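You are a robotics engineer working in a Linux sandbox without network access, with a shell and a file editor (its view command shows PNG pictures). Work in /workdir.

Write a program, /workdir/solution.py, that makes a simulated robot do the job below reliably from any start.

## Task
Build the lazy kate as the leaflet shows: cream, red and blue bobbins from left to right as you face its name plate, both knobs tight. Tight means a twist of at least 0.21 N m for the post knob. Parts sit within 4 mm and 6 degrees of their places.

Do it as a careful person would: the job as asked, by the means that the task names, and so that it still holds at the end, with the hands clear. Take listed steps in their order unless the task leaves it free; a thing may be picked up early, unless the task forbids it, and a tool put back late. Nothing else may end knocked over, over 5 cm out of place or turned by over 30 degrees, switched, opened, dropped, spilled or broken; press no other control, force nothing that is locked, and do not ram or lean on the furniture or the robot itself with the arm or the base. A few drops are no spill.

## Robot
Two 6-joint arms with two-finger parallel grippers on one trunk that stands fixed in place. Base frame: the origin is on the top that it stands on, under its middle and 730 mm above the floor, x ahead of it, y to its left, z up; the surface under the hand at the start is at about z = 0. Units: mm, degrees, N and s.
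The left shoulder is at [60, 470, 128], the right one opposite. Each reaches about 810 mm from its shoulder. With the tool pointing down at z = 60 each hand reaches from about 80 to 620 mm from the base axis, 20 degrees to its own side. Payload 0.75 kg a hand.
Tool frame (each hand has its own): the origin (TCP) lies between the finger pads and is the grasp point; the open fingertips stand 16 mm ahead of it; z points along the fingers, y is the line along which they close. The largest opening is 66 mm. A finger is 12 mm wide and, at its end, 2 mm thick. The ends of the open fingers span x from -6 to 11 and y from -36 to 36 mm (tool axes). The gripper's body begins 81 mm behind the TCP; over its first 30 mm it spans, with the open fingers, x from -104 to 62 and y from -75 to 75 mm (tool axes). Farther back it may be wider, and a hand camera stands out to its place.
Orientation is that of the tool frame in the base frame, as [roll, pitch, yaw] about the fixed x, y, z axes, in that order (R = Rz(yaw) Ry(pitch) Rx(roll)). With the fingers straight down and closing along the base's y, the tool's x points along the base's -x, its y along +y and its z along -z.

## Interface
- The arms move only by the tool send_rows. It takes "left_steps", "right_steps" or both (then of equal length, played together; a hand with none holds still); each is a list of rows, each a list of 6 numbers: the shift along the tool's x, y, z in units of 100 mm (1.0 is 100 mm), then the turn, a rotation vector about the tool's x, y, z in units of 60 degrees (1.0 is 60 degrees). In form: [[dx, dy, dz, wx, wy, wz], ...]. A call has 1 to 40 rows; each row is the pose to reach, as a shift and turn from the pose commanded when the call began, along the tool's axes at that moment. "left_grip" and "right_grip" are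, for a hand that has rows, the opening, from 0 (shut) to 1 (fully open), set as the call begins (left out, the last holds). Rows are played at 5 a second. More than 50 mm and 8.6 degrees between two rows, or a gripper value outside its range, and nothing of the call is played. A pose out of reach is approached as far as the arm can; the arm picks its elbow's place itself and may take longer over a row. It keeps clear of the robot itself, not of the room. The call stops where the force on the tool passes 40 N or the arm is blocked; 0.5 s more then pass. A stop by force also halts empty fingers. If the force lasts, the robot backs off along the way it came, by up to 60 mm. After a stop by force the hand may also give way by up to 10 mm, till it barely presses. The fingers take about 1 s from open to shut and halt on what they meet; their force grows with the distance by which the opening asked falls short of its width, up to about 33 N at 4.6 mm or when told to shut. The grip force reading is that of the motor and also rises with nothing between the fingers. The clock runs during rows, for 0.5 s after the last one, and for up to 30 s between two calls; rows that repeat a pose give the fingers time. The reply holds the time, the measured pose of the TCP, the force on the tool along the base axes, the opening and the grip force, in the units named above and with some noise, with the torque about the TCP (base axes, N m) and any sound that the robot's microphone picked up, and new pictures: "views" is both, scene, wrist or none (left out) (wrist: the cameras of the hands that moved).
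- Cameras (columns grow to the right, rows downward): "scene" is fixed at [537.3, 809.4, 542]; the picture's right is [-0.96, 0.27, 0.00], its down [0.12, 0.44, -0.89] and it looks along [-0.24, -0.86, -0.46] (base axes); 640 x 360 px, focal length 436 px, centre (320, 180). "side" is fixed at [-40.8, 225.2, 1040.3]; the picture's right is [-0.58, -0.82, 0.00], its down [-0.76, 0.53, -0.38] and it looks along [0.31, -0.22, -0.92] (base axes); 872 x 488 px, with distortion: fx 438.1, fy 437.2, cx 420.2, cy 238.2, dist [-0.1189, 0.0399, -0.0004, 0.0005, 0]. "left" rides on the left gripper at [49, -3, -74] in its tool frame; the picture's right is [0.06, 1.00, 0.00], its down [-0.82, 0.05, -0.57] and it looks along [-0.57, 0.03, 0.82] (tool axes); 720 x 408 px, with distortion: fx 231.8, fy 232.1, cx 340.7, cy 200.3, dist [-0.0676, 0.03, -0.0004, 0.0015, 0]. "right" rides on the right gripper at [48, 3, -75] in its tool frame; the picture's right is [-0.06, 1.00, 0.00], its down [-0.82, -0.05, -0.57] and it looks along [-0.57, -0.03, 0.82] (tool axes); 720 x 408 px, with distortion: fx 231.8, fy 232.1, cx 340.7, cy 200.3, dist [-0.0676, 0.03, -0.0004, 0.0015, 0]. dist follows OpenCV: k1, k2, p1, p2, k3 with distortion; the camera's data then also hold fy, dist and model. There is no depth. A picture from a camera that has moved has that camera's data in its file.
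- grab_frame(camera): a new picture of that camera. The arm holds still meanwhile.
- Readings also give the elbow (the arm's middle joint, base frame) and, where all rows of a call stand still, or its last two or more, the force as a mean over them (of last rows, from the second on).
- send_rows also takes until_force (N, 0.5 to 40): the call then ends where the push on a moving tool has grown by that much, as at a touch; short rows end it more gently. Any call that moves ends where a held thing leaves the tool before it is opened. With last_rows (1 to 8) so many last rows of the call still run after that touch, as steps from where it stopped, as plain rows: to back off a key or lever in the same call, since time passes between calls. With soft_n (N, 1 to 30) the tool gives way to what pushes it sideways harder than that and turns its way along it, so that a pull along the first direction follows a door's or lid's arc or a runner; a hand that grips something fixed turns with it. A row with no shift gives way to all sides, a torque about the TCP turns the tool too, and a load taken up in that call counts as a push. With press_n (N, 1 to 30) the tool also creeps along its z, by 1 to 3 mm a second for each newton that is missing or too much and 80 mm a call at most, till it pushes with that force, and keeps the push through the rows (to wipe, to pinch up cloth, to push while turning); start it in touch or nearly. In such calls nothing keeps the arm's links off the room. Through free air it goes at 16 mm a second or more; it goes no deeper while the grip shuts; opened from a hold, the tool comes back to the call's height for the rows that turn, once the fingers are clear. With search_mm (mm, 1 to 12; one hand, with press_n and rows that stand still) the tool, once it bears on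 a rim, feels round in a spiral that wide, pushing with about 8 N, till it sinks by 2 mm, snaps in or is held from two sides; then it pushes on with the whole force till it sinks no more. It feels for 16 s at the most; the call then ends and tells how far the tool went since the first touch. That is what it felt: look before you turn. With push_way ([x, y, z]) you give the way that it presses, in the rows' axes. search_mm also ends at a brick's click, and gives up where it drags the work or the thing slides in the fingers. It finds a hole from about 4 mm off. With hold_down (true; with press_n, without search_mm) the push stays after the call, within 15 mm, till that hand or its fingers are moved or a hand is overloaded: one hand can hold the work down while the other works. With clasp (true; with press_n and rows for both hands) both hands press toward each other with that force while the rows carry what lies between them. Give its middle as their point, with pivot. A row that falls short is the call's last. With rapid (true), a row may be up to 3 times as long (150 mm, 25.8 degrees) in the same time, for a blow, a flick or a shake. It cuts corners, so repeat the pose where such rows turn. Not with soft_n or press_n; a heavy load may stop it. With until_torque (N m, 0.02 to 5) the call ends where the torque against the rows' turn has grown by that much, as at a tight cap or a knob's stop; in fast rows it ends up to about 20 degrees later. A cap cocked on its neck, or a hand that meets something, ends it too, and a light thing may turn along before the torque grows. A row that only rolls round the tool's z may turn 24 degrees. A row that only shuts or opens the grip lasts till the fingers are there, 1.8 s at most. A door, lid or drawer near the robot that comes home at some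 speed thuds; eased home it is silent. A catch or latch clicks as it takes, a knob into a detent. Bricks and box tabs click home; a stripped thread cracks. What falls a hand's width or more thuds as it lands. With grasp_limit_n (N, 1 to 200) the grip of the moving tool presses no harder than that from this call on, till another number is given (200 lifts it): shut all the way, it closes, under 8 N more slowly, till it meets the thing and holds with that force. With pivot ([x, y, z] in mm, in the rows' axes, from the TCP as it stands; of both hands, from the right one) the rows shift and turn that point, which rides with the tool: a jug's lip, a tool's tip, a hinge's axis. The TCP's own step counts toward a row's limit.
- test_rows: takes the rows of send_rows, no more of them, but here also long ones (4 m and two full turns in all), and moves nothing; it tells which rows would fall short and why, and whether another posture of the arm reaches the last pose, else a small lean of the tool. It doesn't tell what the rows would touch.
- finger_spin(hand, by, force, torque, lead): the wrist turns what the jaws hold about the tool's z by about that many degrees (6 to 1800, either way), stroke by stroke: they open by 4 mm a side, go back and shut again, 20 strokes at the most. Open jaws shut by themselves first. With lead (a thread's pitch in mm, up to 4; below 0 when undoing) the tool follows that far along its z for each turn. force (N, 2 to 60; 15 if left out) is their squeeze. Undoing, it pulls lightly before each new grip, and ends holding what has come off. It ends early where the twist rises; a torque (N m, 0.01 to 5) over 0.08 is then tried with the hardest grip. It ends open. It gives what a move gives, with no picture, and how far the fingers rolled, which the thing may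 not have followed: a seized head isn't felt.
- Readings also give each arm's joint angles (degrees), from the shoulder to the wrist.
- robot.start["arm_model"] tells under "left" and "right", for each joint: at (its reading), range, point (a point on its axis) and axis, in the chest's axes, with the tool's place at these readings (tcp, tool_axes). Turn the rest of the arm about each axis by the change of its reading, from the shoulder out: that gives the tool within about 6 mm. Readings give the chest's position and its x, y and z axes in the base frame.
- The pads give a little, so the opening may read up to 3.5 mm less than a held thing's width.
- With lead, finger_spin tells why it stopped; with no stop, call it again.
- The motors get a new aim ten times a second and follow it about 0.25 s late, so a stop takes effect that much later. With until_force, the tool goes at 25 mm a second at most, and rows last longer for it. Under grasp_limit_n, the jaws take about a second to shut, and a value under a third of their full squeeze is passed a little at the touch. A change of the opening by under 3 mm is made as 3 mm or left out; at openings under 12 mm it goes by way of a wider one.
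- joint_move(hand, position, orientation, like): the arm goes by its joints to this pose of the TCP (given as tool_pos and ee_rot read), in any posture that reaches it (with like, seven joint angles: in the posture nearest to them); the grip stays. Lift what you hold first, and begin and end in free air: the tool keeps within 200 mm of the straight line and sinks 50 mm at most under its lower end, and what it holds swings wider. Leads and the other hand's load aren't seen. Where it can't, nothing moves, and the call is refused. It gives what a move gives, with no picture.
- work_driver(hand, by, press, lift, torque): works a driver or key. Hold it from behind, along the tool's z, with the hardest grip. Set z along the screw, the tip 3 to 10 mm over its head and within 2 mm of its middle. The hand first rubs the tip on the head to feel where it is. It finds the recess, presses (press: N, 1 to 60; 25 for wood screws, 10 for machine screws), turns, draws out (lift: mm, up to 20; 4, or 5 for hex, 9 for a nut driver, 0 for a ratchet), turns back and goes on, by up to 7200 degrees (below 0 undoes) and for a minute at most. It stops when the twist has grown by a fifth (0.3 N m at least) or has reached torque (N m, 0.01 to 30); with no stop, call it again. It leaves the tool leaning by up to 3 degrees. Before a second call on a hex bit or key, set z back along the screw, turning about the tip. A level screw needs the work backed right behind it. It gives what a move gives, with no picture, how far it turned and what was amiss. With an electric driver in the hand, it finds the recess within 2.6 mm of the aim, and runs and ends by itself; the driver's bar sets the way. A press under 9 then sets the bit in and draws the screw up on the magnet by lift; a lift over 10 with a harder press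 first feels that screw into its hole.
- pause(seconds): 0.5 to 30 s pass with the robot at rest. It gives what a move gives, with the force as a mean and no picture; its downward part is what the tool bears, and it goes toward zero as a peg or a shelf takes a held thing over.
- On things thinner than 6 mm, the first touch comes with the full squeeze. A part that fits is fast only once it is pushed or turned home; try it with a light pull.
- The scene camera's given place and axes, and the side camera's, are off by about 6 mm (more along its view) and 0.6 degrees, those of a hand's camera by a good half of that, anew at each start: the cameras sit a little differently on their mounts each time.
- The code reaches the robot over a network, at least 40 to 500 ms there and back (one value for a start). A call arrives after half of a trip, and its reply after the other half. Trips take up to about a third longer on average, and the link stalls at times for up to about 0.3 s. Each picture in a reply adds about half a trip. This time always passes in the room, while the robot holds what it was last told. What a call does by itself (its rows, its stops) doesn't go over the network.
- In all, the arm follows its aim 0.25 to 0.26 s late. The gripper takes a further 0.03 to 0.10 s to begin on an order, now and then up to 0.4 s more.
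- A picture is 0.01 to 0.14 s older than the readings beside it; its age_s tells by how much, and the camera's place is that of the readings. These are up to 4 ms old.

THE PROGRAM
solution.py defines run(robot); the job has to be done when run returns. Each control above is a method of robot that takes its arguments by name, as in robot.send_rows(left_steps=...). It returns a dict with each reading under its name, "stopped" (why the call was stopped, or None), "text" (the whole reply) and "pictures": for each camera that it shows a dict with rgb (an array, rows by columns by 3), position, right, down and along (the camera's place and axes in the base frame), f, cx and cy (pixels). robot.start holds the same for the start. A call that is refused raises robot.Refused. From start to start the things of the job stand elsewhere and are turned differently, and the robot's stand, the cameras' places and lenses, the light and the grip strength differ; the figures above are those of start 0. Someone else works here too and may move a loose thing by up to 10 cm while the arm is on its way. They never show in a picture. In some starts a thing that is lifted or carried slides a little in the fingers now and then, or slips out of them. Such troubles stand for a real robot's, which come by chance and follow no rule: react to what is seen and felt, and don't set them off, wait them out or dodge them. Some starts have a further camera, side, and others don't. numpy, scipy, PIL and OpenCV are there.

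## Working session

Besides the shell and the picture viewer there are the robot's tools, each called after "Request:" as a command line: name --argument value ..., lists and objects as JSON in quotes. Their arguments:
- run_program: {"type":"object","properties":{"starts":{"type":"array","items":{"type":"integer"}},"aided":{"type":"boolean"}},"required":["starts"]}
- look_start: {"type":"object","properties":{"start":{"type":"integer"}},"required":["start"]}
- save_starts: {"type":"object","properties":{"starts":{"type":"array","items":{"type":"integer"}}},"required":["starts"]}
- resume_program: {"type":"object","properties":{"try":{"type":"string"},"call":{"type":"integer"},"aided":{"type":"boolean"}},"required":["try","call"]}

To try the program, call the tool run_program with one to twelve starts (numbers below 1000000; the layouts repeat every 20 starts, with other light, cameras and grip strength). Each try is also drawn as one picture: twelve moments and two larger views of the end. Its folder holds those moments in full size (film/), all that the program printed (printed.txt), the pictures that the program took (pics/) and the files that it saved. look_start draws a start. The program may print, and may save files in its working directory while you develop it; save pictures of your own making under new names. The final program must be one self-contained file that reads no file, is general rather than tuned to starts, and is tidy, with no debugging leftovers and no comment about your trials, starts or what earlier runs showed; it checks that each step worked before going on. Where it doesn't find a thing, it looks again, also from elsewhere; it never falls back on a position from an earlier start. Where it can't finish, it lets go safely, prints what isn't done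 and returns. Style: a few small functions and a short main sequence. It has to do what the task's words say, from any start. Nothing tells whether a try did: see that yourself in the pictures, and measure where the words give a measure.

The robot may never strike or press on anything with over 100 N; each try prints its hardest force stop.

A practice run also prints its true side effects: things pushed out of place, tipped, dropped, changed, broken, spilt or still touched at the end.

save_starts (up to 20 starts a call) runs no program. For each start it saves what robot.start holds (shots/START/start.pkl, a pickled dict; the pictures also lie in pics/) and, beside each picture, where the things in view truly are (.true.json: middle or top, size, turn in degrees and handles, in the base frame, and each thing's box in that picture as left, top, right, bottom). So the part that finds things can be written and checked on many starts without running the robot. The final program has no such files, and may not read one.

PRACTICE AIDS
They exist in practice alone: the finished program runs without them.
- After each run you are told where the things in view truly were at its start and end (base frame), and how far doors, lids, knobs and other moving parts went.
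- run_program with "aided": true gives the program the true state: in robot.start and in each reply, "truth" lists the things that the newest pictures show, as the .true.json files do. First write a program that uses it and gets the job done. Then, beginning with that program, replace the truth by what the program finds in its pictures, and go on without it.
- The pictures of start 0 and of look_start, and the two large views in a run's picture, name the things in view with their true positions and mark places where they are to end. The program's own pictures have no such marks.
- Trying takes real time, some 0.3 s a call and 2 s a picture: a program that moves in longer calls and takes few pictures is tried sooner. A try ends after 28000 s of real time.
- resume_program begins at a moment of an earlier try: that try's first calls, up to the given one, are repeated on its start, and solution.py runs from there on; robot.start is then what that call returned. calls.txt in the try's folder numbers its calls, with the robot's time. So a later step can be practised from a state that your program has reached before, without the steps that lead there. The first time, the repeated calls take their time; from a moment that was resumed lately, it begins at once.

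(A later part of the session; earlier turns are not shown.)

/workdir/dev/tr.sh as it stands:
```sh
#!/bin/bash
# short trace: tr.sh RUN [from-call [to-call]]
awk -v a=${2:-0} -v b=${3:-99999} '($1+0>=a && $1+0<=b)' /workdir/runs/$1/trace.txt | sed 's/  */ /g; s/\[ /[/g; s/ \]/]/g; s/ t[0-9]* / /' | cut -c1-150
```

Request:
run_program --starts '[180,182,183,186,187,189,190,193,194,196,197,198]'

```text
start 180: the program ran to its end; ended at 1391 s after 708 calls; force stops 0; side effects: none; picture: runs/028_start180/film.png
truly, at the start (base frame, mm): steel rod middle [395.0, -205.0, 86.0], turned -90.0 degrees; brake whorl middle [162.0, 99.0, 11.0], turned -91.0 degrees; cream yarn bobbin middle [290.0, 315.0, 55.0], turned -90.0 degrees; steel rod middle [395.0, -265.0, 86.0], turned -90.0 degrees; brake whorl middle [248.0, -277.0, 14.0], turned 130.0 degrees; red yarn bobbin middle [349.0, 236.0, 55.0], turned -9.0 degrees; steel rod middle [395.0, -325.0, 86.0], turned -90.0 degrees; brake whorl middle [328.0, -267.0, 14.0], turned 55.0 degrees; blue yarn bobbin middle [449.0, 351.0, 55.0], turned 61.0 degrees; post middle [225.0, 250.0, 91.0], turned -90.0 degrees; post middle [225.0, -210.0, 91.0], turned -90.0 degrees; top rail middle [455.0, -220.0, 16.0], turned -94.0 degrees; post knob middle [222.0, 297.0, 18.0], turned -78.0 degrees; post knob middle [310.0, -174.0, 18.0], turned -113.0 degrees; lazy kate base middle [305.0, 20.0, 26.0], turned -90.0 degrees; lazy kate kit board middle [335.0, 20.0, 19.0], turned -90.0 degrees
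truly, at the end (base frame, mm): steel rod middle [305.0, -52.0, 93.0], turned -64.0 degrees; brake whorl middle [305.0, 92.0, 47.0], turned 26.0 degrees; cream yarn bobbin middle [305.0, 92.0, 98.0], turned -118.0 degrees; steel rod middle [305.0, 20.0, 93.0], turned -47.0 degrees; brake whorl middle [304.0, -52.0, 47.0], turned 68.0 degrees; red yarn bobbin middle [304.0, 20.0, 98.0], turned -40.0 degrees; steel rod middle [305.0, 92.0, 93.0], turned -28.0 degrees; brake whorl middle [305.0, 20.0, 47.0], turned -16.0 degrees; blue yarn bobbin middle [304.0, -52.0, 98.0], turned -3.0 degrees; post middle [306.0, 152.0, 100.0], turned -92.0 degrees; post middle [305.0, -112.0, 100.0], turned -91.0 degrees; top rail middle [305.0, 20.0, 159.0], turned -90.0 degrees; post knob middle [306.0, 152.0, 175.0], turned -74.0 degrees; post knob middle [306.0, -112.0, 175.0], turned -150.0 degrees
The lazy kate is built, and both knobs are tight.

start 182: the program ran to its end; ended at 1351 s after 647 calls; force stops 0; side effects: none; picture: runs/028_start182/film.png
truly, at the start (base frame, mm): steel rod middle [395.0, -205.0, 86.0], turned -90.0 degrees; brake whorl middle [440.0, -261.0, 14.0], turned 174.0 degrees; cream yarn bobbin middle [290.0, 315.0, 55.0], turned -90.0 degrees; steel rod middle [395.0, -265.0, 86.0], turned -90.0 degrees; brake whorl middle [422.0, -389.0, 14.0], turned 65.0 degrees; red yarn bobbin middle [385.0, 298.0, 55.0], turned 46.0 degrees; steel rod middle [395.0, -325.0, 86.0], turned -90.0 degrees; brake whorl middle [263.0, -372.0, 14.0], turned 65.0 degrees; blue yarn bobbin middle [440.0, 405.0, 55.0], turned 83.0 degrees; post middle [225.0, 250.0, 91.0], turned -90.0 degrees; post middle [225.0, -210.0, 91.0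], turned -90.0 degrees; top rail middle [430.0, 20.0, 22.0], turned -90.0 degrees; post knob middle [223.0, 398.0, 18.0], turned -114.0 degrees; post knob middle [332.0, -332.0, 18.0], turned 165.0 degrees; lazy kate base middle [305.0, 20.0, 26.0], turned -90.0 degrees; lazy kate kit board middle [335.0, 20.0, 19.0], turned -90.0 degrees
truly, at the end (base frame, mm): steel rod middle [305.0, -52.0, 93.0], turned -68.0 degrees; brake whorl middle [305.0, 20.0, 47.0], turned 25.0 degrees; cream yarn bobbin middle [305.0, 91.0, 98.0], turned -103.0 degrees; steel rod middle [305.0, 20.0, 93.0], turned -74.0 degrees; brake whorl middle [305.0, 92.0, 47.0], turned -15.0 degrees; red yarn bobbin middle [305.0, 20.0, 98.0], turned 10.0 degrees; steel rod middle [305.0, 92.0, 93.0], turned -34.0 degrees; brake whorl middle [305.0, -52.0, 47.0], turned 23.0 degrees; blue yarn bobbin middle [304.0, -52.0, 98.0], turned 47.0 degrees; post middle [305.0, 152.0, 100.0], turned -92.0 degrees; post middle [305.0, -112.0, 100.0], turned -92.0 degrees; top rail middle [304.0, 20.0, 159.0], turned -90.0 degrees; post knob middle [305.0, 152.0, 175.0], turned -168.0 degrees; post knob middle [305.0, -112.0, 175.0], turned 171.0 degrees
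The lazy kate is built, and both knobs are tight.

start 183: the program ran to its end; ended at 1181 s after 647 calls; force stops 0; side effects: none; picture: runs/028_start183/film.png
truly, at the start (base frame, mm): steel rod middle [395.0, -205.0, 86.0], turned -90.0 degrees; brake whorl middle [468.0, -359.0, 14.0], turned -42.0 degrees; cream yarn bobbin middle [290.0, 315.0, 55.0], turned -90.0 degrees; steel rod middle [395.0, -265.0, 86.0], turned -90.0 degrees; brake whorl middle [196.0, -60.0, 14.0], turned 63.0 degrees; red yarn bobbin middle [457.0, 241.0, 55.0], turned -86.0 degrees; steel rod middle [395.0, -325.0, 86.0], turned -90.0 degrees; brake whorl middle [276.0, -426.0, 12.0], turned 16.0 degrees; blue yarn bobbin middle [464.0, 391.0, 55.0], turned -171.0 degrees; post middle [225.0, 250.0, 91.0], turned -90.0 degrees; post middle [225.0, -210.0, 91.0], turned -90.0 degrees; top rail middle [463.0, 29.0, 19.0], turned -112.0 degrees; post knob middle [245.0, 391.0, 18.0], turned -98.0 degrees; post knob middle [179.0, -235.0, 18.0], turned 39.0 degrees; lazy kate base middle [305.0, 20.0, 26.0], turned -90.0 degrees; lazy kate kit board middle [335.0, 20.0, 19.0], turned -90.0 degrees
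truly, at the end (base frame, mm): steel rod middle [305.0, -52.0, 93.0], turned -75.0 degrees; brake whorl middle [305.0, -52.0, 47.0], turned -50.0 degrees; cream yarn bobbin middle [305.0, 91.0, 98.0], turned -114.0 degrees; steel rod middle [305.0, 20.0, 93.0], turned -63.0 degrees; brake whorl middle [305.0, 91.0, 47.0], turned 64.0 degrees; red yarn bobbin middle [305.0, 19.0, 98.0], turned -122.0 degrees; steel rod middle [305.0, 92.0, 93.0], turned -45.0 degrees; blue yarn bobbin middle [304.0, -53.0, 98.0], turned 163.0 degrees; post middle [305.0, 152.0, 100.0], turned -92.0 degrees; post middle [305.0, -112.0, 100.0], turned -93.0 degrees; top rail middle [305.0, 19.0, 159.0], turned -90.0 degrees; post knob middle [305.0, 152.0, 175.0], turned -148.0 degrees; post knob middle [305.0, -112.0, 175.0], turned 23.0 degrees
The lazy kate is built, and both knobs are tight.

start 186: the program ran to its end; ended at 1962 s after 832 calls; force stops 0; side effects: none; picture: runs/028_start186/film.png
truly, at the start (base frame, mm): steel rod middle [395.0, -155.0, 86.0], turned -90.0 degrees; brake whorl middle [319.0, -359.0, 14.0], turned 139.0 degrees; cream yarn bobbin middle [328.0, 384.0, 55.0], turned -174.0 degrees; steel rod middle [395.0, -215.0, 86.0], turned -90.0 degrees; brake whorl middle [166.0, 10.0, 12.0], turned 83.0 degrees; red yarn bobbin middle [445.0, 319.0, 55.0], turned 80.0 degrees; steel rod middle [395.0, -275.0, 86.0], turned -90.0 degrees; brake whorl middle [454.0, -275.0, 14.0], turned -42.0 degrees; blue yarn bobbin middle [364.0, 486.0, 55.0], turned 0.0 degrees; post middle [225.0, 300.0, 91.0], turned -90.0 degrees; post middle [225.0, -160.0, 91.0], turned -90.0 degrees; top rail middle [506.0, -72.0, 14.0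], turned -90.0 degrees; post knob middle [196.0, 358.0, 18.0], turned -143.0 degrees; post knob middle [346.0, -228.0, 18.0], turned -88.0 degrees; lazy kate base middle [305.0, 70.0, 26.0], turned -90.0 degrees; lazy kate kit board middle [335.0, 70.0, 19.0], turned -90.0 degrees
truly, at the end (base frame, mm): steel rod middle [305.0, 142.0, 93.0], turned 15.0 degrees; brake whorl middle [305.0, -2.0, 47.0], turned -159.0 degrees; cream yarn bobbin middle [305.0, 141.0, 98.0], turned 141.0 degrees; steel rod middle [305.0, -2.0, 93.0], turned -63.0 degrees; brake whorl middle [305.0, 142.0, 47.0], turned 148.0 degrees; red yarn bobbin middle [305.0, 70.0, 98.0], turned 30.0 degrees; steel rod middle [305.0, 70.0, 93.0], turned -64.0 degrees; brake whorl middle [305.0, 70.0, 47.0], turned -141.0 degrees; blue yarn bobbin middle [305.0, -2.0, 98.0], turned -39.0 degrees; post middle [306.0, 202.0, 100.0], turned 178.0 degrees; post middle [305.0, -61.0, 100.0], turned -92.0 degrees; top rail middle [306.0, 70.0, 159.0], turned -90.0 degrees; post knob middle [306.0, 202.0, 175.0], turned 43.0 degrees; post knob middle [306.0, -61.0, 175.0], turned -55.0 degrees; lazy kate base middle [305.0, 70.0, 26.0], turned -90.0 degrees
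The lazy kate is built, and both knobs are tight.

start 187: the program ran to its end; ended at 1379 s after 673 calls; force stops 0; side effects: none; picture: runs/028_start187/film.png
truly, at the start (base frame, mm): steel rod middle [395.0, -205.0, 86.0], turned -90.0 degrees; brake whorl middle [158.0, -189.0, 10.0], turned -76.0 degrees; cream yarn bobbin middle [305.0, 347.0, 55.0], turned -74.0 degrees; steel rod middle [395.0, -265.0, 86.0], turned -90.0 degrees; brake whorl middle [475.0, -383.0, 14.0], turned 29.0 degrees; red yarn bobbin middle [390.0, 253.0, 55.0], turned 10.0 degrees; steel rod middle [395.0, -325.0, 86.0], turned -90.0 degrees; brake whorl middle [442.0, -266.0, 14.0], turned -21.0 degrees; blue yarn bobbin middle [395.0, 383.0, 55.0], turned -49.0 degrees; post middle [225.0, 250.0, 91.0], turned -90.0 degrees; post middle [225.0, -210.0, 91.0], turned -90.0 degrees; top rail middle [489.0, 54.0, 16.0], turned -95.0 degrees; post knob middle [180.0, 309.0, 18.0], turned 28.0 degrees; post knob middle [300.0, -246.0, 18.0], turned -21.0 degrees; lazy kate base middle [305.0, 20.0, 26.0], turned -90.0 degrees; lazy kate kit board middle [335.0, 20.0, 19.0], turned -90.0 degrees
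truly, at the end (base frame, mm): steel rod middle [305.0, -52.0, 93.0], turned -73.0 degrees; brake whorl middle [305.0, 20.0, 47.0], turned -152.0 degrees; cream yarn bobbin middle [305.0, 92.0, 98.0], turned -108.0 degrees; steel rod middle [305.0, 20.0, 93.0], turned -59.0 degrees; brake whorl middle [305.0, 92.0, 47.0], turned -48.0 degrees; red yarn bobbin middle [305.0, 20.0, 98.0], turned -37.0 degrees; steel rod middle [305.0, 92.0, 93.0], turned -58.0 degrees; brake whorl middle [305.0, -52.0, 47.0], turned -143.0 degrees; blue yarn bobbin middle [304.0, -52.0, 98.0], turned -82.0 degrees; post middle [305.0, 152.0, 100.0], turned -92.0 degrees; post middle [305.0, -112.0, 100.0], turned -92.0 degrees; top rail middle [305.0, 20.0, 159.0], turned -90.0 degrees; post knob middle [305.0, 152.0, 175.0], turned -8.0 degrees; post knob middle [305.0, -112.0, 175.0], turned -36.0 degrees
The lazy kate is built, and both knobs are tight.

start 189: the program ran to its end; ended at 1386 s after 678 calls; force stops 0; side effects: none; picture: runs/028_start189/film.png
truly, at the start (base frame, mm): steel rod middle [395.0, -205.0, 86.0], turned -90.0 degrees; brake whorl middle [450.0, -375.0, 14.0], turned 66.0 degrees; cream yarn bobbin middle [318.0, 265.0, 55.0], turned 68.0 degrees; steel rod middle [395.0, -265.0, 86.0], turned -90.0 degrees; brake whorl middle [370.0, -423.0, 13.0], turned 15.0 degrees; red yarn bobbin middle [450.0, 223.0, 55.0], turned 131.0 degrees; steel rod middle [395.0, -325.0, 86.0], turned -90.0 degrees; brake whorl middle [450.0, -313.0, 14.0], turned -95.0 degrees; blue yarn bobbin middle [383.0, 422.0, 55.0], turned 76.0 degrees; post middle [225.0, 250.0, 91.0], turned -90.0 degrees; post middle [225.0, -210.0,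 91.0], turned -90.0 degrees; top rail middle [464.0, -9.0, 19.0], turned -99.0 degrees; post knob middle [261.0, 355.0, 18.0], turned -27.0 degrees; post knob middle [221.0, -62.0, 18.0], turned -3.0 degrees; lazy kate base middle [305.0, 20.0, 26.0], turned -90.0 degrees; lazy kate kit board middle [335.0, 20.0, 19.0], turned -90.0 degrees
truly, at the end (base frame, mm): steel rod middle [305.0, -52.0, 93.0], turned -73.0 degrees; brake whorl middle [305.0, 20.0, 47.0], turned 114.0 degrees; cream yarn bobbin middle [305.0, 91.0, 98.0], turned 47.0 degrees; steel rod middle [305.0, 20.0, 93.0], turned -47.0 degrees; brake whorl middle [305.0, 91.0, 47.0], turned 123.0 degrees; red yarn bobbin middle [305.0, 19.0, 98.0], turned 87.0 degrees; steel rod middle [305.0, 92.0, 93.0], turned -57.0 degrees; brake whorl middle [304.0, -52.0, 47.0], turned -60.0 degrees; blue yarn bobbin middle [305.0, -53.0, 98.0], turned 43.0 degrees; post middle [305.0, 152.0, 100.0], turned -92.0 degrees; post middle [305.0, -112.0, 100.0], turned -92.0 degrees; top rail middle [305.0, 20.0, 159.0], turned -90.0 degrees; post knob middle [305.0, 152.0, 175.0], turned -69.0 degrees; post knob middle [305.0, -112.0, 175.0], turned 164.0 degrees
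The lazy kate is built, and both knobs are tight.

start 190: the program ran to its end; ended at 1389 s after 687 calls; force stops 0; side effects: none; picture: runs/028_start190/film.png
truly, at the start (base frame, mm): steel rod middle [395.0, -205.0, 86.0], turned -90.0 degrees; brake whorl middle [489.0, -43.0, 14.0], turned -37.0 degrees; cream yarn bobbin middle [290.0, 315.0, 55.0], turned -90.0 degrees; steel rod middle [395.0, -265.0, 86.0], turned -90.0 degrees; brake whorl middle [458.0, -243.0, 14.0], turned -105.0 degrees; red yarn bobbin middle [385.0, 257.0, 55.0], turned 144.0 degrees; steel rod middle [395.0, -325.0, 86.0], turned -90.0 degrees; brake whorl middle [270.0, -349.0, 14.0], turned -136.0 degrees; blue yarn bobbin middle [472.0, 344.0, 55.0], turned -116.0 degrees; post middle [225.0, 250.0, 91.0], turned -90.0 degrees; post middle [225.0, -210.0, 91.0], turned -90.0 degrees; top rail middle [430.0, 20.0, 22.0], turned -90.0 degrees; post knob middle [205.0, 402.0, 18.0], turned 85.0 degrees; post knob middle [187.0, -278.0, 18.0], turned -54.0 degrees; lazy kate base middle [305.0, 20.0, 26.0], turned -90.0 degrees; lazy kate kit board middle [335.0, 20.0, 19.0], turned -90.0 degrees
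truly, at the end (base frame, mm): steel rod middle [305.0, -52.0, 93.0], turned -73.0 degrees; brake whorl middle [305.0, 20.0, 47.0], turned -35.0 degrees; cream yarn bobbin middle [304.0, 91.0, 98.0], turned -113.0 degrees; steel rod middle [305.0, 20.0, 93.0], turned -46.0 degrees; brake whorl middle [305.0, 92.0, 47.0], turned 160.0 degrees; red yarn bobbin middle [305.0, 21.0, 98.0], turned 111.0 degrees; steel rod middle [305.0, 92.0, 93.0], turned -45.0 degrees; brake whorl middle [304.0, -52.0, 47.0], turned -12.0 degrees; blue yarn bobbin middle [304.0, -52.0, 98.0], turned -129.0 degrees; post middle [305.0, 152.0, 100.0], turned -92.0 degrees; post middle [305.0, -112.0, 100.0], turned -92.0 degrees; top rail middle [306.0, 20.0, 159.0], turned -90.0 degrees; post knob middle [306.0, 152.0, 175.0], turned 55.0 degrees; post knob middle [306.0, -112.0, 175.0], turned -88.0 degrees
The lazy kate is built, and both knobs are tight.

start 193: the program ran to its end; ended at 1417 s after 702 calls; force stops 0; side effects: none; picture: runs/028_start193/film.png
truly, at the start (base frame, mm): steel rod middle [395.0, -205.0, 86.0], turned -90.0 degrees; brake whorl middle [490.0, -67.0, 14.0], turned 111.0 degrees; cream yarn bobbin middle [327.0, 305.0, 55.0], turned -157.0 degrees; steel rod middle [395.0, -265.0, 86.0], turned -90.0 degrees; brake whorl middle [182.0, -19.0, 14.0], turned 167.0 degrees; red yarn bobbin middle [414.0, 214.0, 55.0], turned 179.0 degrees; steel rod middle [395.0, -325.0, 86.0], turned -90.0 degrees; brake whorl middle [493.0, -330.0, 14.0], turned 24.0 degrees; blue yarn bobbin middle [457.0, 334.0, 55.0], turned -73.0 degrees; post middle [225.0, 250.0, 91.0], turned -90.0 degrees; post middle [225.0, -210.0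, 91.0], turned -90.0 degrees; top rail middle [416.0, -13.0, 20.0], turned 98.0 degrees; post knob middle [282.0, 418.0, 18.0], turned 160.0 degrees; post knob middle [134.0, -107.0, 9.0], turned 88.0 degrees; lazy kate base middle [305.0, 20.0, 26.0], turned -90.0 degrees; lazy kate kit board middle [335.0, 20.0, 19.0], turned -90.0 degrees
truly, at the end (base frame, mm): steel rod middle [304.0, -52.0, 93.0], turned -75.0 degrees; brake whorl middle [305.0, -52.0, 47.0], turned 175.0 degrees; cream yarn bobbin middle [305.0, 91.0, 98.0], turned -175.0 degrees; steel rod middle [305.0, 20.0, 93.0], turned -62.0 degrees; brake whorl middle [305.0, 92.0, 47.0], turned 126.0 degrees; red yarn bobbin middle [305.0, 19.0, 98.0], turned 155.0 degrees; steel rod middle [305.0, 92.0, 93.0], turned -49.0 degrees; brake whorl middle [304.0, 19.0, 47.0], turned -71.0 degrees; blue yarn bobbin middle [304.0, -52.0, 98.0], turned -109.0 degrees; post middle [304.0, 152.0, 100.0], turned -92.0 degrees; post middle [304.0, -112.0, 100.0], turned -92.0 degrees; top rail middle [303.0, 20.0, 159.0], turned 90.0 degrees; post knob middle [304.0, 152.0, 175.0], turned 100.0 degrees; post knob middle [303.0, -112.0, 175.0], turned 121.0 degrees
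The lazy kate is built, and both knobs are tight.

start 194: the program ran to its end; ended at 1324 s after 731 calls; force stops 0; side effects: none; picture: runs/028_start194/film.png
truly, at the start (base frame, mm): steel rod middle [395.0, -205.0, 86.0], turned -90.0 degrees; brake whorl middle [341.0, -276.0, 14.0], turned 77.0 degrees; cream yarn bobbin middle [290.0, 315.0, 55.0], turned -90.0 degrees; steel rod middle [395.0, -265.0, 86.0], turned -90.0 degrees; brake whorl middle [491.0, -51.0, 14.0], turned -84.0 degrees; red yarn bobbin middle [405.0, 232.0, 55.0], turned -141.0 degrees; steel rod middle [395.0, -325.0, 86.0], turned -90.0 degrees; brake whorl middle [200.0, -77.0, 14.0], turned -136.0 degrees; blue yarn bobbin middle [404.0, 426.0, 55.0], turned -54.0 degrees; post middle [225.0, 250.0, 91.0], turned -90.0 degrees; post middle [225.0, -210.0, 91.0], turned -90.0 degrees; top rail middle [419.0, 7.0, 22.0], turned -100.0 degrees; post knob middle [261.0, 384.0, 18.0], turned 43.0 degrees; post knob middle [160.0, -307.0, 11.0], turned -1.0 degrees; lazy kate base middle [305.0, 20.0, 26.0], turned -90.0 degrees; lazy kate kit board middle [335.0, 20.0, 19.0], turned -90.0 degrees
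truly, at the end (base frame, mm): steel rod middle [305.0, -52.0, 93.0], turned -73.0 degrees; brake whorl middle [305.0, -52.0, 47.0], turned 164.0 degrees; cream yarn bobbin middle [305.0, 91.0, 98.0], turned -113.0 degrees; steel rod middle [305.0, 20.0, 93.0], turned -56.0 degrees; brake whorl middle [305.0, 19.0, 47.0], turned -87.0 degrees; red yarn bobbin middle [306.0, 19.0, 98.0], turned -176.0 degrees; steel rod middle [305.0, 92.0, 93.0], turned -46.0 degrees; brake whorl middle [306.0, 91.0, 47.0], turned -118.0 degrees; blue yarn bobbin middle [305.0, -52.0, 98.0], turned -97.0 degrees; post middle [305.0, 152.0, 100.0], turned -92.0 degrees; post middle [305.0, -112.0, 100.0], turned -92.0 degrees; top rail middle [305.0, 20.0, 159.0], turned -90.0 degrees; post knob middle [305.0, 152.0, 175.0], turned -9.0 degrees; post knob middle [305.0, -112.0, 175.0], turned -42.0 degrees
The lazy kate is built, and both knobs are tight.

start 196: the program ran to its end; ended at 1308 s after 646 calls; force stops 0; side effects: none; picture: runs/028_start196/film.png
truly, at the start (base frame, mm): steel rod middle [395.0, -155.0, 86.0], turned -90.0 degrees; brake whorl middle [216.0, 132.0, 14.0], turned -10.0 degrees; cream yarn bobbin middle [259.0, 392.0, 55.0], turned -118.0 degrees; steel rod middle [395.0, -215.0, 86.0], turned -90.0 degrees; brake whorl middle [488.0, -177.0, 14.0], turned 57.0 degrees; red yarn bobbin middle [395.0, 310.0, 55.0], turned -19.0 degrees; steel rod middle [395.0, -275.0, 86.0], turned -90.0 degrees; brake whorl middle [329.0, -386.0, 10.0], turned 77.0 degrees; blue yarn bobbin middle [384.0, 500.0, 55.0], turned -164.0 degrees; post middle [225.0, 300.0, 91.0], turned -90.0 degrees; post middle [225.0, -160.0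, 91.0], turned -90.0 degrees; top rail middle [430.0, 70.0, 22.0], turned -90.0 degrees; post knob middle [171.0, 351.0, 18.0], turned 100.0 degrees; post knob middle [248.0, -281.0, 18.0], turned 87.0 degrees; lazy kate base middle [305.0, 70.0, 26.0], turned -90.0 degrees; lazy kate kit board middle [335.0, 70.0, 19.0], turned -90.0 degrees
truly, at the end (base frame, mm): steel rod middle [305.0, -2.0, 93.0], turned -76.0 degrees; brake whorl middle [305.0, 143.0, 47.0], turned -29.0 degrees; cream yarn bobbin middle [305.0, 141.0, 98.0], turned -148.0 degrees; steel rod middle [305.0, 70.0, 93.0], turned -60.0 degrees; brake whorl middle [305.0, 70.0, 47.0], turned -21.0 degrees; red yarn bobbin middle [305.0, 70.0, 98.0], turned -77.0 degrees; steel rod middle [305.0, 142.0, 93.0], turned -121.0 degrees; brake whorl middle [305.0, -2.0, 47.0], turned -126.0 degrees; blue yarn bobbin middle [305.0, -2.0, 98.0], turned 148.0 degrees; post middle [305.0, 202.0, 100.0], turned -92.0 degrees; post middle [305.0, -62.0, 100.0], turned -93.0 degrees; top rail middle [305.0, 70.0, 159.0], turned -90.0 degrees; post knob middle [305.0, 202.0, 175.0], turned -167.0 degrees; post knob middle [305.0, -62.0, 175.0], turned 59.0 degrees; lazy kate base middle [305.0, 70.0, 26.0], turned -90.0 degrees
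The lazy kate is built, and both knobs are tight.

start 197: the program ran to its end; ended at 1462 s after 778 calls; force stops 0; side effects: none; picture: runs/028_start197/film.png
truly, at the start (base frame, mm): steel rod middle [395.0, -205.0, 86.0], turned -90.0 degrees; brake whorl middle [450.0, -260.0, 14.0], turned -131.0 degrees; cream yarn bobbin middle [230.0, 316.0, 55.0], turned 116.0 degrees; steel rod middle [395.0, -265.0, 86.0], turned -90.0 degrees; brake whorl middle [454.0, -345.0, 14.0], turned -9.0 degrees; red yarn bobbin middle [403.0, 235.0, 55.0], turned -15.0 degrees; steel rod middle [395.0, -325.0, 86.0], turned -90.0 degrees; brake whorl middle [209.0, -119.0, 14.0], turned -3.0 degrees; blue yarn bobbin middle [421.0, 349.0, 55.0], turned 164.0 degrees; post middle [225.0, 250.0, 91.0], turned -90.0 degrees; post middle [225.0, -210.0, 91.0], turned -90.0 degrees; top rail middle [486.0, 115.0, 16.0], turned 89.0 degrees; post knob middle [152.0, 299.0, 9.0], turned 145.0 degrees; post knob middle [343.0, -284.0, 18.0], turned -115.0 degrees; lazy kate base middle [305.0, 20.0, 26.0], turned -90.0 degrees; lazy kate kit board middle [335.0, 20.0, 19.0], turned -90.0 degrees
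truly, at the end (base frame, mm): steel rod middle [305.0, -52.0, 93.0], turned -75.0 degrees; brake whorl middle [305.0, -52.0, 47.0], turned -95.0 degrees; cream yarn bobbin middle [305.0, 91.0, 98.0], turned 173.0 degrees; steel rod middle [305.0, 20.0, 93.0], turned -64.0 degrees; brake whorl middle [305.0, 20.0, 47.0], turned -114.0 degrees; red yarn bobbin middle [305.0, 19.0, 98.0], turned -59.0 degrees; steel rod middle [305.0, 92.0, 93.0], turned -45.0 degrees; brake whorl middle [305.0, 92.0, 47.0], turned -78.0 degrees; blue yarn bobbin middle [305.0, -52.0, 98.0], turned 150.0 degrees; post middle [305.0, 152.0, 100.0], turned -92.0 degrees; post middle [305.0, -112.0, 101.0], turned -92.0 degrees; top rail middle [305.0, 20.0, 160.0], turned -90.0 degrees; post knob middle [305.0, 152.0, 176.0], turned 90.0 degrees; post knob middle [305.0, -111.0, 176.0], turned -91.0 degrees
The lazy kate is built, and both knobs are tight.

start 198: the program ran to its end; ended at 1551 s after 752 calls; force stops 0; side effects: none; picture: runs/028_start198/film.png
truly, at the start (base frame, mm): steel rod middle [395.0, -205.0, 86.0], turned -90.0 degrees; brake whorl middle [466.0, -216.0, 14.0], turned -141.0 degrees; cream yarn bobbin middle [257.0, 363.0, 55.0], turned -140.0 degrees; steel rod middle [395.0, -265.0, 86.0], turned -90.0 degrees; brake whorl middle [164.0, 19.0, 12.0], turned 5.0 degrees; red yarn bobbin middle [439.0, 293.0, 55.0], turned 81.0 degrees; steel rod middle [395.0, -325.0, 86.0], turned -90.0 degrees; brake whorl middle [362.0, -426.0, 12.0], turned -3.0 degrees; blue yarn bobbin middle [401.0, 400.0, 55.0], turned -32.0 degrees; post middle [225.0, 250.0, 91.0], turned -90.0 degrees; post middle [225.0, -210.0, 91.0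], turned -90.0 degrees; top rail middle [430.0, 20.0, 22.0], turned -90.0 degrees; post knob middle [155.0, 344.0, 9.0], turned -85.0 degrees; post knob middle [197.0, -85.0, 18.0], turned -32.0 degrees; lazy kate base middle [305.0, 20.0, 26.0], turned -90.0 degrees; lazy kate kit board middle [335.0, 20.0, 19.0], turned -90.0 degrees
truly, at the end (base frame, mm): steel rod middle [305.0, -52.0, 93.0], turned -73.0 degrees; cream yarn bobbin middle [305.0, 91.0, 98.0], turned -166.0 degrees; steel rod middle [305.0, 20.0, 93.0], turned -47.0 degrees; brake whorl middle [305.0, 92.0, 47.0], turned 61.0 degrees; red yarn bobbin middle [305.0, 20.0, 98.0], turned 34.0 degrees; steel rod middle [305.0, 92.0, 93.0], turned -46.0 degrees; brake whorl middle [305.0, 20.0, 47.0], turned 71.0 degrees; blue yarn bobbin middle [305.0, -52.0, 98.0], turned -70.0 degrees; post middle [305.0, 152.0, 100.0], turned -91.0 degrees; post middle [305.0, -111.0, 100.0], turned -92.0 degrees; top rail middle [305.0, 20.0, 159.0], turned -90.0 degrees; post knob middle [305.0, 152.0, 175.0], turned -133.0 degrees; post knob middle [305.0, -111.0, 175.0], turned -142.0 degrees
The lazy kate is built, and both knobs are tight.
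```

```bash
cd /workdir/dev; python3 sm.py 028; grep -h " ends " ../runs/028*/trace.txt; grep -h tighten ../runs/028*/trace.txt | cut -c1-190
```

```text
180 | 594 knob:restage | tighten x2
182 | 82 rod:conf0.57 | tighten x2
183 | 462 knob:conf0.56 | tighten x2
186 | 49 rail:restage; 499 knob:restage; 507 knob:meas0.42; 513 knob:restage; 516 knob:conf0.55; 523 knob:meas0.40; 531 knob:conf0.51; 542 knob:knob does not go into its place; 553 knob:restage; 571 knob:restage; 591 knob:restage; 617 knob:conf0.53 | tighten x3
187 | 45 rail:draw_nearer; 227 whorl:seated0.48; 233 whorl:conf0.55; 454 knob:restage | tighten x2
189 | 58 rail:draw_nearer; 264 cream:moved; 564 knob:restage; 567 knob:conf0.57 | tighten x2
190 |  | tighten x2
193 | 549 knob:restage; 566 knob:restage; 583 knob:restage | tighten x2
194 | 616 knob:restage | tighten x2
196 | 249 cream:moved; 444 knob:restage | tighten x2
197 | 44 post:closer0.04; 51 post:closer0.05; 51 post:closer0.00; 57 post:closer0.13; 62 post:closer0.24; 113 rail:draw_nearer; 132 rail:restage; 339 whorl:seated0.49; 567 knob:restage | tighten x2
198 | 48 cream:closer0.01; 53 cream:closer0.01; 502 knob:restage | tighten x2
488 t919 ends [180.5 182.6]
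448 t912 ends [180.8 180.4]
452 t793 ends [180.1 181.3]
490 t1081 ends [179.6 179.6]
444 t895 ends [178.7 180. ]
465 t931 ends [179.8 180.5]
484 t952 ends [181.5 180.2]
448 t839 ends [180.6 180.9]
505 t886 ends [182.5 182.4]
436 t851 ends [180.6 180.7]
558 t1040 ends [180.1 181. ]
494 t1029 ends [179.7 180.5]
588 t1134 tighten [ 8.  16.  15.  12.   1.   5.  18.  18.  25.  23.2 31.2 33.9] 4.00 24.90 [-0.1 -0.8  1.9] [ 4.  -1.4 15.2]
702 t1381 tighten [16.9 18.  13.9 10.  -5.1 15.  22.  19.  25.  24.  30.  29.  33.  32.9] 2.06 24.90 [ 1.4  0.4 -0.1] [ 4.7 -1.5 11.8]
544 t1130 tighten [12.1 17.  15.  12.   3.   9.1 25.  18.  25.1 29.1 32.1 30.1] 2.96 24.90 [-0.9 -0.9  1.9] [ 4.3 -1.6 13.8]
641 t1339 tighten [19.  18.  19.  15.   8.  -6.  13.  23.1 21.  28.  31.1 33. ] 4.00 24.90 [1.3 1.  0.1] [ 5.3 -1.2 11.5]
548 t986 tighten [ 3.  16.  22.  25.  26.  27.  24.  31.  31.9] 4.00 25.00 [-0.8 -0.7  0.5] [ 3.8 -0.6 12.7]
640 t1170 tighten [13.  16.1 23.1 23.1 25.1 32.1 30.1] 4.00 26.60 [-0.2 -0.4  0.4] [ 3.4 -0.7 12.3]
702 t1675 tighten [-0.9 -1.9 -2.9  1.1  0.1 -2.9  2.  -0.8  0. ] 4.96 25.00 [-1.4 -1.3  1.1] [ 4.5 -0.3 12.3]
723 t1712 tighten [15.  21.1 25.  23.1 29.  27.  31.  33. ] 4.96 25.00 [ 0.4 -0.7  0.1] [ 5.2 -0.7 14.1]
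825 t1946 tighten [10.  10.  14.  12.  20.9 21.9 17.9 28.  26.1 26.1 21.1 28.  29.  30.1 25.1 29.  32.1 38. ] 3.02 25.90 [ 1.1 -0.7 -0.1] [ 3.1  0.  11.4]
571 t1166 tighten [ 2.  8. 14. 15. 21. 22. 27. 25. 23. 26. 21. 24. 19. 21. 23. 17. 13.  6.  1. -4. 14. 31. 34.] 4.00 25.10 [-1.7 -1.8  2.2] [ 3.9 -2.  15.3]
667 t1368 tighten [11. 19. 22. 23. 27. 26. 25. 30. 34. 34.] 3.99 25.60 [ 0.8 -0.3 -0. ] [ 4.4 -0.2 11.6]
558 t1127 tighten [16.  16.   6.  -3.   4.  11.9 27.  33.  30. ] 3.02 25.00 [ 0.2 -1.9  0.2] [ 5.5 -0.6 12.9]
672 t1376 tighten [-10.    7.   11.   13.   21.   22.   18.   21.   24.   28.   28.   35.   34.1] 4.00 25.00 [ 0.7 -1.  -1.2] [ 2.7 -1.  10.2]
592 t1178 tighten [18.1 16.1 12.   7.   6.  -6.9  5.1 23.  27.1 27.1 31.1 30.9] 3.96 24.80 [-1.5 -1.1 -0.5] [ 3.6 -0.4 12.7]
681 t1378 tighten [11.  16.  16.1 21.1 26.1 28.1 29.  34.1 32.1] 2.96 26.20 [ 0.9  0.1 -0.1] [ 3.8 -0.6 12.6]
543 t1041 tighten [14.9 19.   8.   7.9 -3.1 -4.  13.  21.8 26.  24.9 27.9 29.  33.9 42.9] 3.03 25.00 [-0.1 -1.9  0.7] [ 4.7 -1.6 13.7]
696 t1407 tighten [15.  13.  22.  23.  22.  22.  18.  18.  12.   6.9 -1.   2.  19.  31.  33. ] 2.01 25.00 [ 2.9 -0.3 -0.5] [ 5.3  0.1 11.9]
610 t1086 tighten [ 5. 14. 17. 20. 26. 24. 32. 32.] 4.00 25.90 [ 0.5 -1.6  0.3] [ 4.8 -0.5 13.5]
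725 t1314 tighten [10.1 12.  14.  20.  21.  21.1 23.  25.1 26.1 26.  31.1 27.  31.1 36. ] 1.95 26.40 [ 0.8 -0.  -0.1] [ 4.6 -1.2 10.8]
544 t1100 tighten [14.  17.  21.  23.  25.  26.  24.  23.  20.  19.  16.   9.   2.  -7.   5.  22.9 33.  35. ] 4.00 25.10 [-1.9 -0.3  0.2] [ 2.1 -1.3 12. ]
640 t1296 tighten [ 9.1 16.1 16.  24.1 23.  20.  30.  35. ] 3.97 25.50 [ 1.1 -0.2 -0.5] [ 3.9  0.4 10.9]
672 t1265 tighten [17.9 21.9 23.9 25.9 26.9 33.9 37.9] 4.00 26.20 [-0.1 -0.5  0. ] [ 4.8 -0.4 14.8]
771 t1452 tighten [17.  19.  19.1 18.1 25.1 25.1 25.  29.1 29.  33.1 28.  37.  38. ] 2.00 25.20 [ 0.  -0.7  1.2] [ 3.4 -2.7 11.4]
600 t1271 tighten [14. 15. 19. 18. 26. 31. 31.] 4.00 26.70 [-0.1 -0.9  0.6] [ 4.4 -1.2 13. ]
746 t1540 tighten [ 9. 11. 11. 16. 17. 18. 23. 21. 23. 21. 21. 29. 25. 28. 33. 36.] 3.00 26.50 [ 2.  -0.9 -0.2] [ 4.2  0.5 11.5]
```

View /workdir/runs/028_start198/film.png

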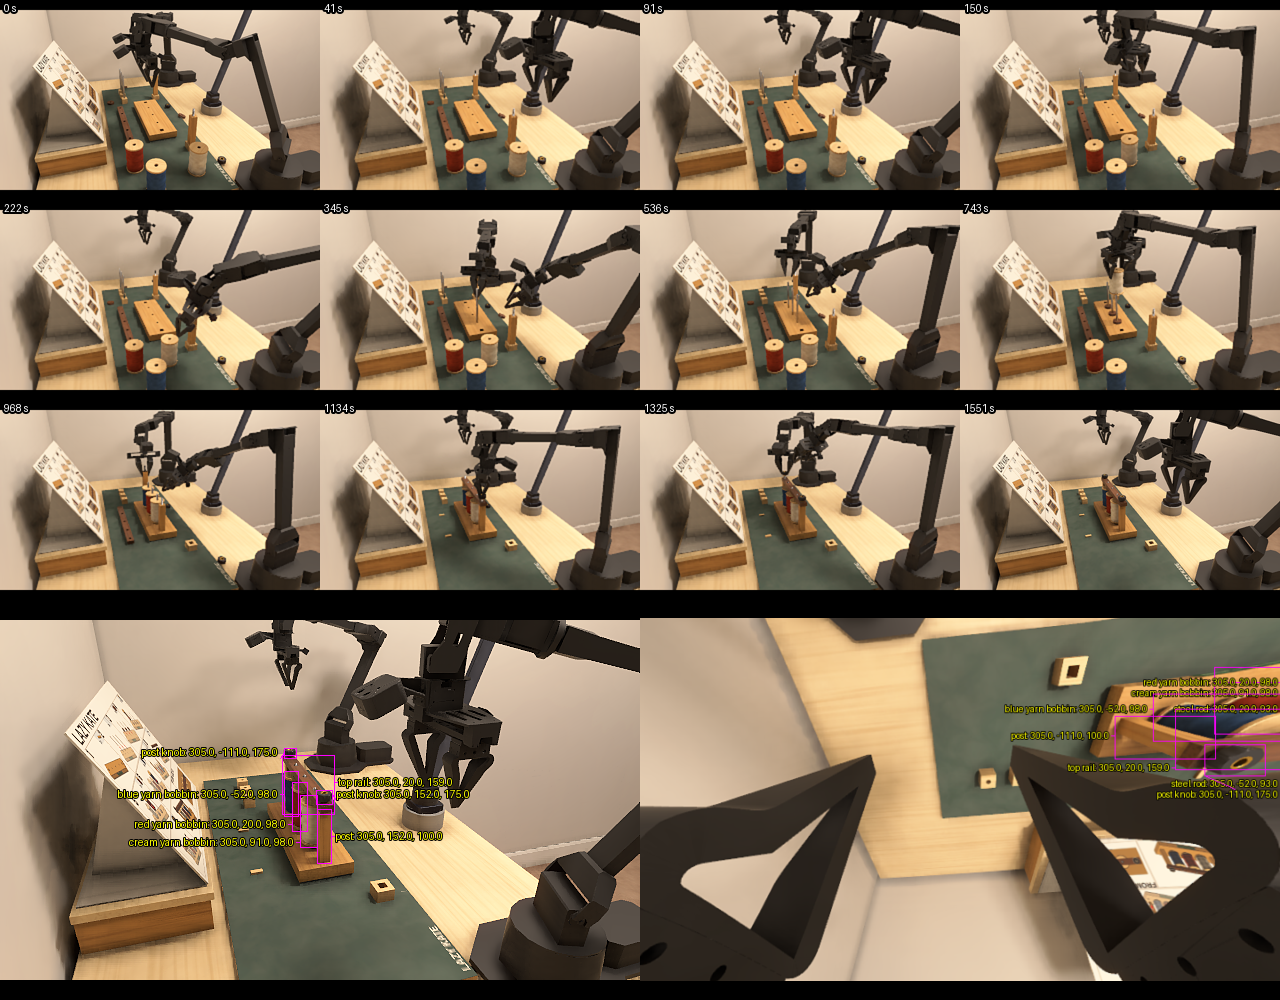

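```bash
cd /workdir/dev; ./tr.sh 028_start186 495 705 | cut -c1-170; echo; ./tr.sh 028_start197 0 135 | cut -c1-150
```

```text
496 seated 0.88 [0.8 0.2 -0.6 0. 0.7 0.1] [array([0.4, 132.4]), array([-0.1, -132.2])]
499 PLAN knob restage left 4.44 [200.5 356.6 18.7] [209.8 369.5 22.5]
501 confirm knob 0.70 68 [-1.1 0.3 0.5 -1.4 2.8 0.2]
504 grip [-0.9 1.3 -1.3] [-1.6 3. -0.4] 26.60
507 measure 0.42 10 [3.3 2. 1.2 -7.1 7. 2.4] base [-0.2 0.5 0.] 0.96
513 PLAN knob restage left 6.30 [209.8 369.5 22.5] [279.8 369.3 18.]
516 confirm knob 0.55 53 [3.9 0.5 -0.4 -0.7 0.9 3.3]
519 grip [0.8 0.7 -1.4] [0.1 -0.3 -0.5] 25.00
523 measure 0.40 10 [-0.4 0.7 -1.3 10.1 -2.7 0.1] base [0.2 -0. -0.] 0.52
529 PLAN knob pick_up left 0.09 [279.8 369.3 18.] [309.3 201.6 175.5]
531 confirm knob 0.51 61 [2.2 -3.7 -0.3 0.4 -0.8 -0.]
534 grip [0.1 0.6 -0.6] [-0.4 0.6 -0.3] 26.70
539 watch [169.8 73.9 224.6] 87.88
540 measure 0.76 11 [-1. 1.2 1.4 -126.7 127.7 1.2] base [-0.1 -0.2 0.] 0.99
542 TROUBLE the knob does not go into its place
546 measure 0.63 10 [-0.4 -0.1 -0.1 0.2 0.5 0.] base [1.7 -0.1 0.1] 0.88
553 PLAN knob restage left 3.06 [209.1 69.5 18.4] [209.1 69.5 22.5]
556 confirm knob 0.63 71 [1. -0.3 0.8 0.6 1.2 -0.4]
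561 grip [0.4 -0.4 0.5] [0.9 -0.4 0.4] 26.50
564 measure 0.50 10 [-0.2 -0.1 1.9 1.6 -1.6 0.1] base [-1.7 0. -0.1] 0.90
571 PLAN knob restage left 4.70 [209.1 69.5 22.5] [209.1 69.5 22.5]
575 confirm knob 0.63 60 [-1.9 1.9 -0.1 -0.4 -0.1 0.]
579 grip [-0.3 0.8 -2.2] [-0.2 0. -1.2] 25.90
584 measure 0.69 1 [-0.5 -0.1 -0.5 -1.1 1.1 0.1] base [0.2 0.1 0.] 0.83
591 PLAN knob restage left 2.15 [209.1 69.5 22.5] [209.1 69.5 18.]
594 confirm knob 0.72 51 [-0.8 1.3 0.2 -1.2 1.2 0.4]
600 grip [0.6 1.2 -3.9] [-0.4 -0. -0.9] 25.00
606 measure 0.72 1 [3.4 -0.4 -1. -0.5 -1.5 -0.] base [-0.7 -0.7 0.] 0.94
614 PLAN knob pick_up left 0.42 [209.1 69.5 18.] [308.7 200.6 175.5]
617 confirm knob 0.53 60 [-0.7 2.1 -0.5 0.7 -1.2 -0.3]
623 grip [-0.1 1.4 -3.7] [0.5 -0.3 0.1] 24.90
628 watch [170.5 79.1 226.4] 87.95
629 measure 0.74 1 [0.3 -0.5 1.9 -0.6 -0.5 -0.1] base [0.3 0.1 -0.] 0.98
635 measure 0.73 1 [-0.1 0.1 -2.9 -0. 0.1 0.1] base [0.2 -0. 0.] 0.99
641 measure 0.71 1 [-0.2 0.2 0.6 0.1 0.3 0.1] base [0.1 0. 0.] 0.99
642 on stud [-1. 1.3 5.8]
644 started [0.5 0.5 5.7]
647 regrip 0.64 [0.2 -0.9 0.6] 181.72
650 stroke 149.75 1.99 26.50 [-0.6 1.4 4.9]
653 regrip 0.60 [-0.1 -0.1 -0.4] 181.37
657 stroke 149.49 5.03 26.00 [1. 0.8 5.6]
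660 regrip 0.66 [0.2 -0.6 -0.7] 180.67
663 stroke 149.75 6.00 25.20 [0.3 1.6 5.5]
666 regrip 0.62 [-0.1 0.2 -1.3] 179.39
669 stroke 149.63 4.96 26.80 [1.2 1.3 8.7]
672 regrip 0.70 [-0.1 0.6 -1.4] 177.94
675 stroke 149.70 5.00 25.00 [-0.5 1.7 9.]
678 regrip 0.63 [0.2 -0.7 -0.3] 177.62
682 stroke 149.53 2.04 26.00 [0.7 0.8 9.]
685 regrip 0.62 [-0.1 -0.4 -0.7] 176.89
687 stroke 4.87 -5.02 25.30 [2.7 3.1 9.6]
690 regrip 0.53 [0. 2.2 -0.7] 176.23
702 tighten [-0.9 -1.9 -2.9 1.1 0.1 -2.9 2. -0.8 0.] 4.96 25.00 [-1.4 -1.3 1.1] [4.5 -0.3 12.3]
705 regrip 0.67 [0.7 -1.5 -0.3] 175.93

44 closer post 0.04 [228.8 219.6 35.6] 0.25
44 found post 0.83 [220.9 -208.2 90.3] 1.00
51 closer post 0.05 [225.9 220.9 32.] -0.28
51 closer post 0.00 [558.7 121.6 10.9] 0.00
57 closer post 0.13 [483.5 51.8 19.8] 0.02
62 closer post 0.24 [620.2 -214.5 10.7] 0.01
98 found post 0.72 [219.4 251.7 90.4] 1.00
98 found rod 0.74 [390.9 -202.8 85.9] 1.00
98 found rod 0.80 [390.8 -262.4 86.1] 1.00
98 found rod 0.70 [391.3 -322.9 86.] 1.00
98 found red bobbin 0.79 [397.8 237.8 54.9] 1.00
98 found cream bobbin 0.75 [223.8 317.3 54.8] 1.00
103 closer blue bobbin 0.72 [415.9 351.8 54.8] 1.00
103 found blue bobbin 0.63 [415.9 351.8 54.8] 1.00
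103 found rail 0.90 [481.4 118. 15.6] 1.00
103 found whorl 0.89 [204. -116.9 14.1] 0.99
103 found whorl 0.80 [446.3 -257.5 13.7] 1.00
103 found whorl 0.81 [450.6 -342.7 13.6] 1.00
103 found knob 0.86 [339.3 -281.7 17.] 1.00
110 closer knob 0.77 [146. 300.3 9.3] 1.00
110 found knob 0.57 [146. 300.3 9.3] 1.00
113 plate [140.9 66.7 136.7] [-12.4 -31.1] [45.4 -47.7] 57 56
113 PLAN rail draw_nearer left 0 [481.4 118. 15.6] [464.5 118.3 37.1]
116 confirm rail 0.84 325 [0.3 0.4 0.1 -0. 1.2 -0.]
118 press [1.2 0.9 -2.1 -0.4 -0.4 0.2]
119 pulled [5. 1.5 0.1 -0.5 -0.6 0.5]
132 found rail 0.88 [453.6 119.3 15.9] 1.00
132 PLAN rail restage left 3.88 [453.6 119.3 15.9] [329.1 382.3 16.]
134 confirm rail 0.73 163 [0.1 -0.1 -0.2 -0.1 0.2 -0.1]
```

```bash
cd /workdir/dev; ./tr.sh 028_start198 0 125 | cut -c1-150; grep -h seated ../runs/028*/trace.txt | awk '{print $4}' | sort | head -12 | tr '\n' ' '
```

```text
36 found post 0.75 [219. 249.1 90.3] 1.00
36 found post 0.81 [221. -211.2 90.3] 1.00
36 found rod 0.73 [391.7 -206.1 85.7] 1.00
36 found rod 0.70 [391.2 -265.5 85.6] 1.00
36 found rod 0.75 [391.4 -325.4 85.9] 1.00
43 closer red bobbin 0.75 [433.7 293.3 54.6] 1.00
43 found red bobbin 0.56 [433.7 293.3 54.6] 1.00
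48 closer cream bobbin 0.01 [289.4 321.9 55.7] 1.00
53 closer cream bobbin 0.01 [288.3 322.2 55.] 1.00
94 closer cream bobbin 0.55 [320.8 295.5 54.8] 1.00
94 found cream bobbin 0.60 [320.8 295.5 54.8] 1.00
99 closer blue bobbin 0.68 [395.3 399.7 54.7] 1.00
99 found blue bobbin 0.60 [395.3 399.7 54.7] 1.00
99 found rail 0.83 [425.6 20. 21.1] 0.99
99 found whorl 0.94 [462.7 -216.4 13.] 1.00
99 found whorl 0.81 [358.9 -427.1 11.5] 0.90
99 found whorl 0.82 [160.3 18.2 12.] 0.92
99 found knob 0.73 [192.8 -85. 18.3] 1.00
108 closer knob 0.70 [149. 342.6 8.3] 1.00
108 found knob 0.58 [149. 342.6 8.3] 1.00
111 plate [135.8 68.9 141.3] [-27.9 -32.7] [44.1 -47.9] 57 67
111 PLAN rail pick_up left 0.86 [425.6 20. 21.1] [300.1 19.5 159.5]
111 PLAN rod pick_up right 0.17 [391.4 -325.4 85.9] [299.8 91.5 93.]
113 confirm rod 0.77 92 [0.1 -0.3 -0.7 0.3 0.2 -0.2]
118 grip [0.4 -0.6 -1.2] [-0.2 0.2 -0.9] 6.70
124 watch [112.6 194. 170.8] -88.76
125 measure 0.77 1 [0. 2.2 0.4 0.7 0.3 -0.] base [0.3 -0.5 0.1] 0.94
0.48 0.49 0.56 0.60 0.62 0.63 0.63 0.64 0.64 0.64 0.64 0.65 
```

```bash
cd /workdir/dev; for p in 01 02; do python3 sm.py $p; done | grep -oE "[a-z]+:(moved|slip|nogrip)" | sort | uniq -c
```

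```text
      2 blue:moved
      2 cream:moved
      1 cream:slip
      3 knob:moved
      1 knob:nogrip
      1 knob:slip
      3 rail:slip
      7 rod:moved
     19 rod:nogrip
      5 rod:slip
      2 whorl:moved
      3 whorl:nogrip
      2 whorl:slip
  File "/workdir/dev/sm.py", line 10, in <module>
    if 'pick_up' not in l: out.append('%s %s:%s' % (w[0], part, re.search('restage|draw_nearer|look_again', l)[0]))
                                                                ~~~~~~~~~~~~~~~~~~~~~~~~~~~~~~~~~~~~~~~~~~~~~~^^^
TypeError: 'NoneType' object is not subscriptable
```

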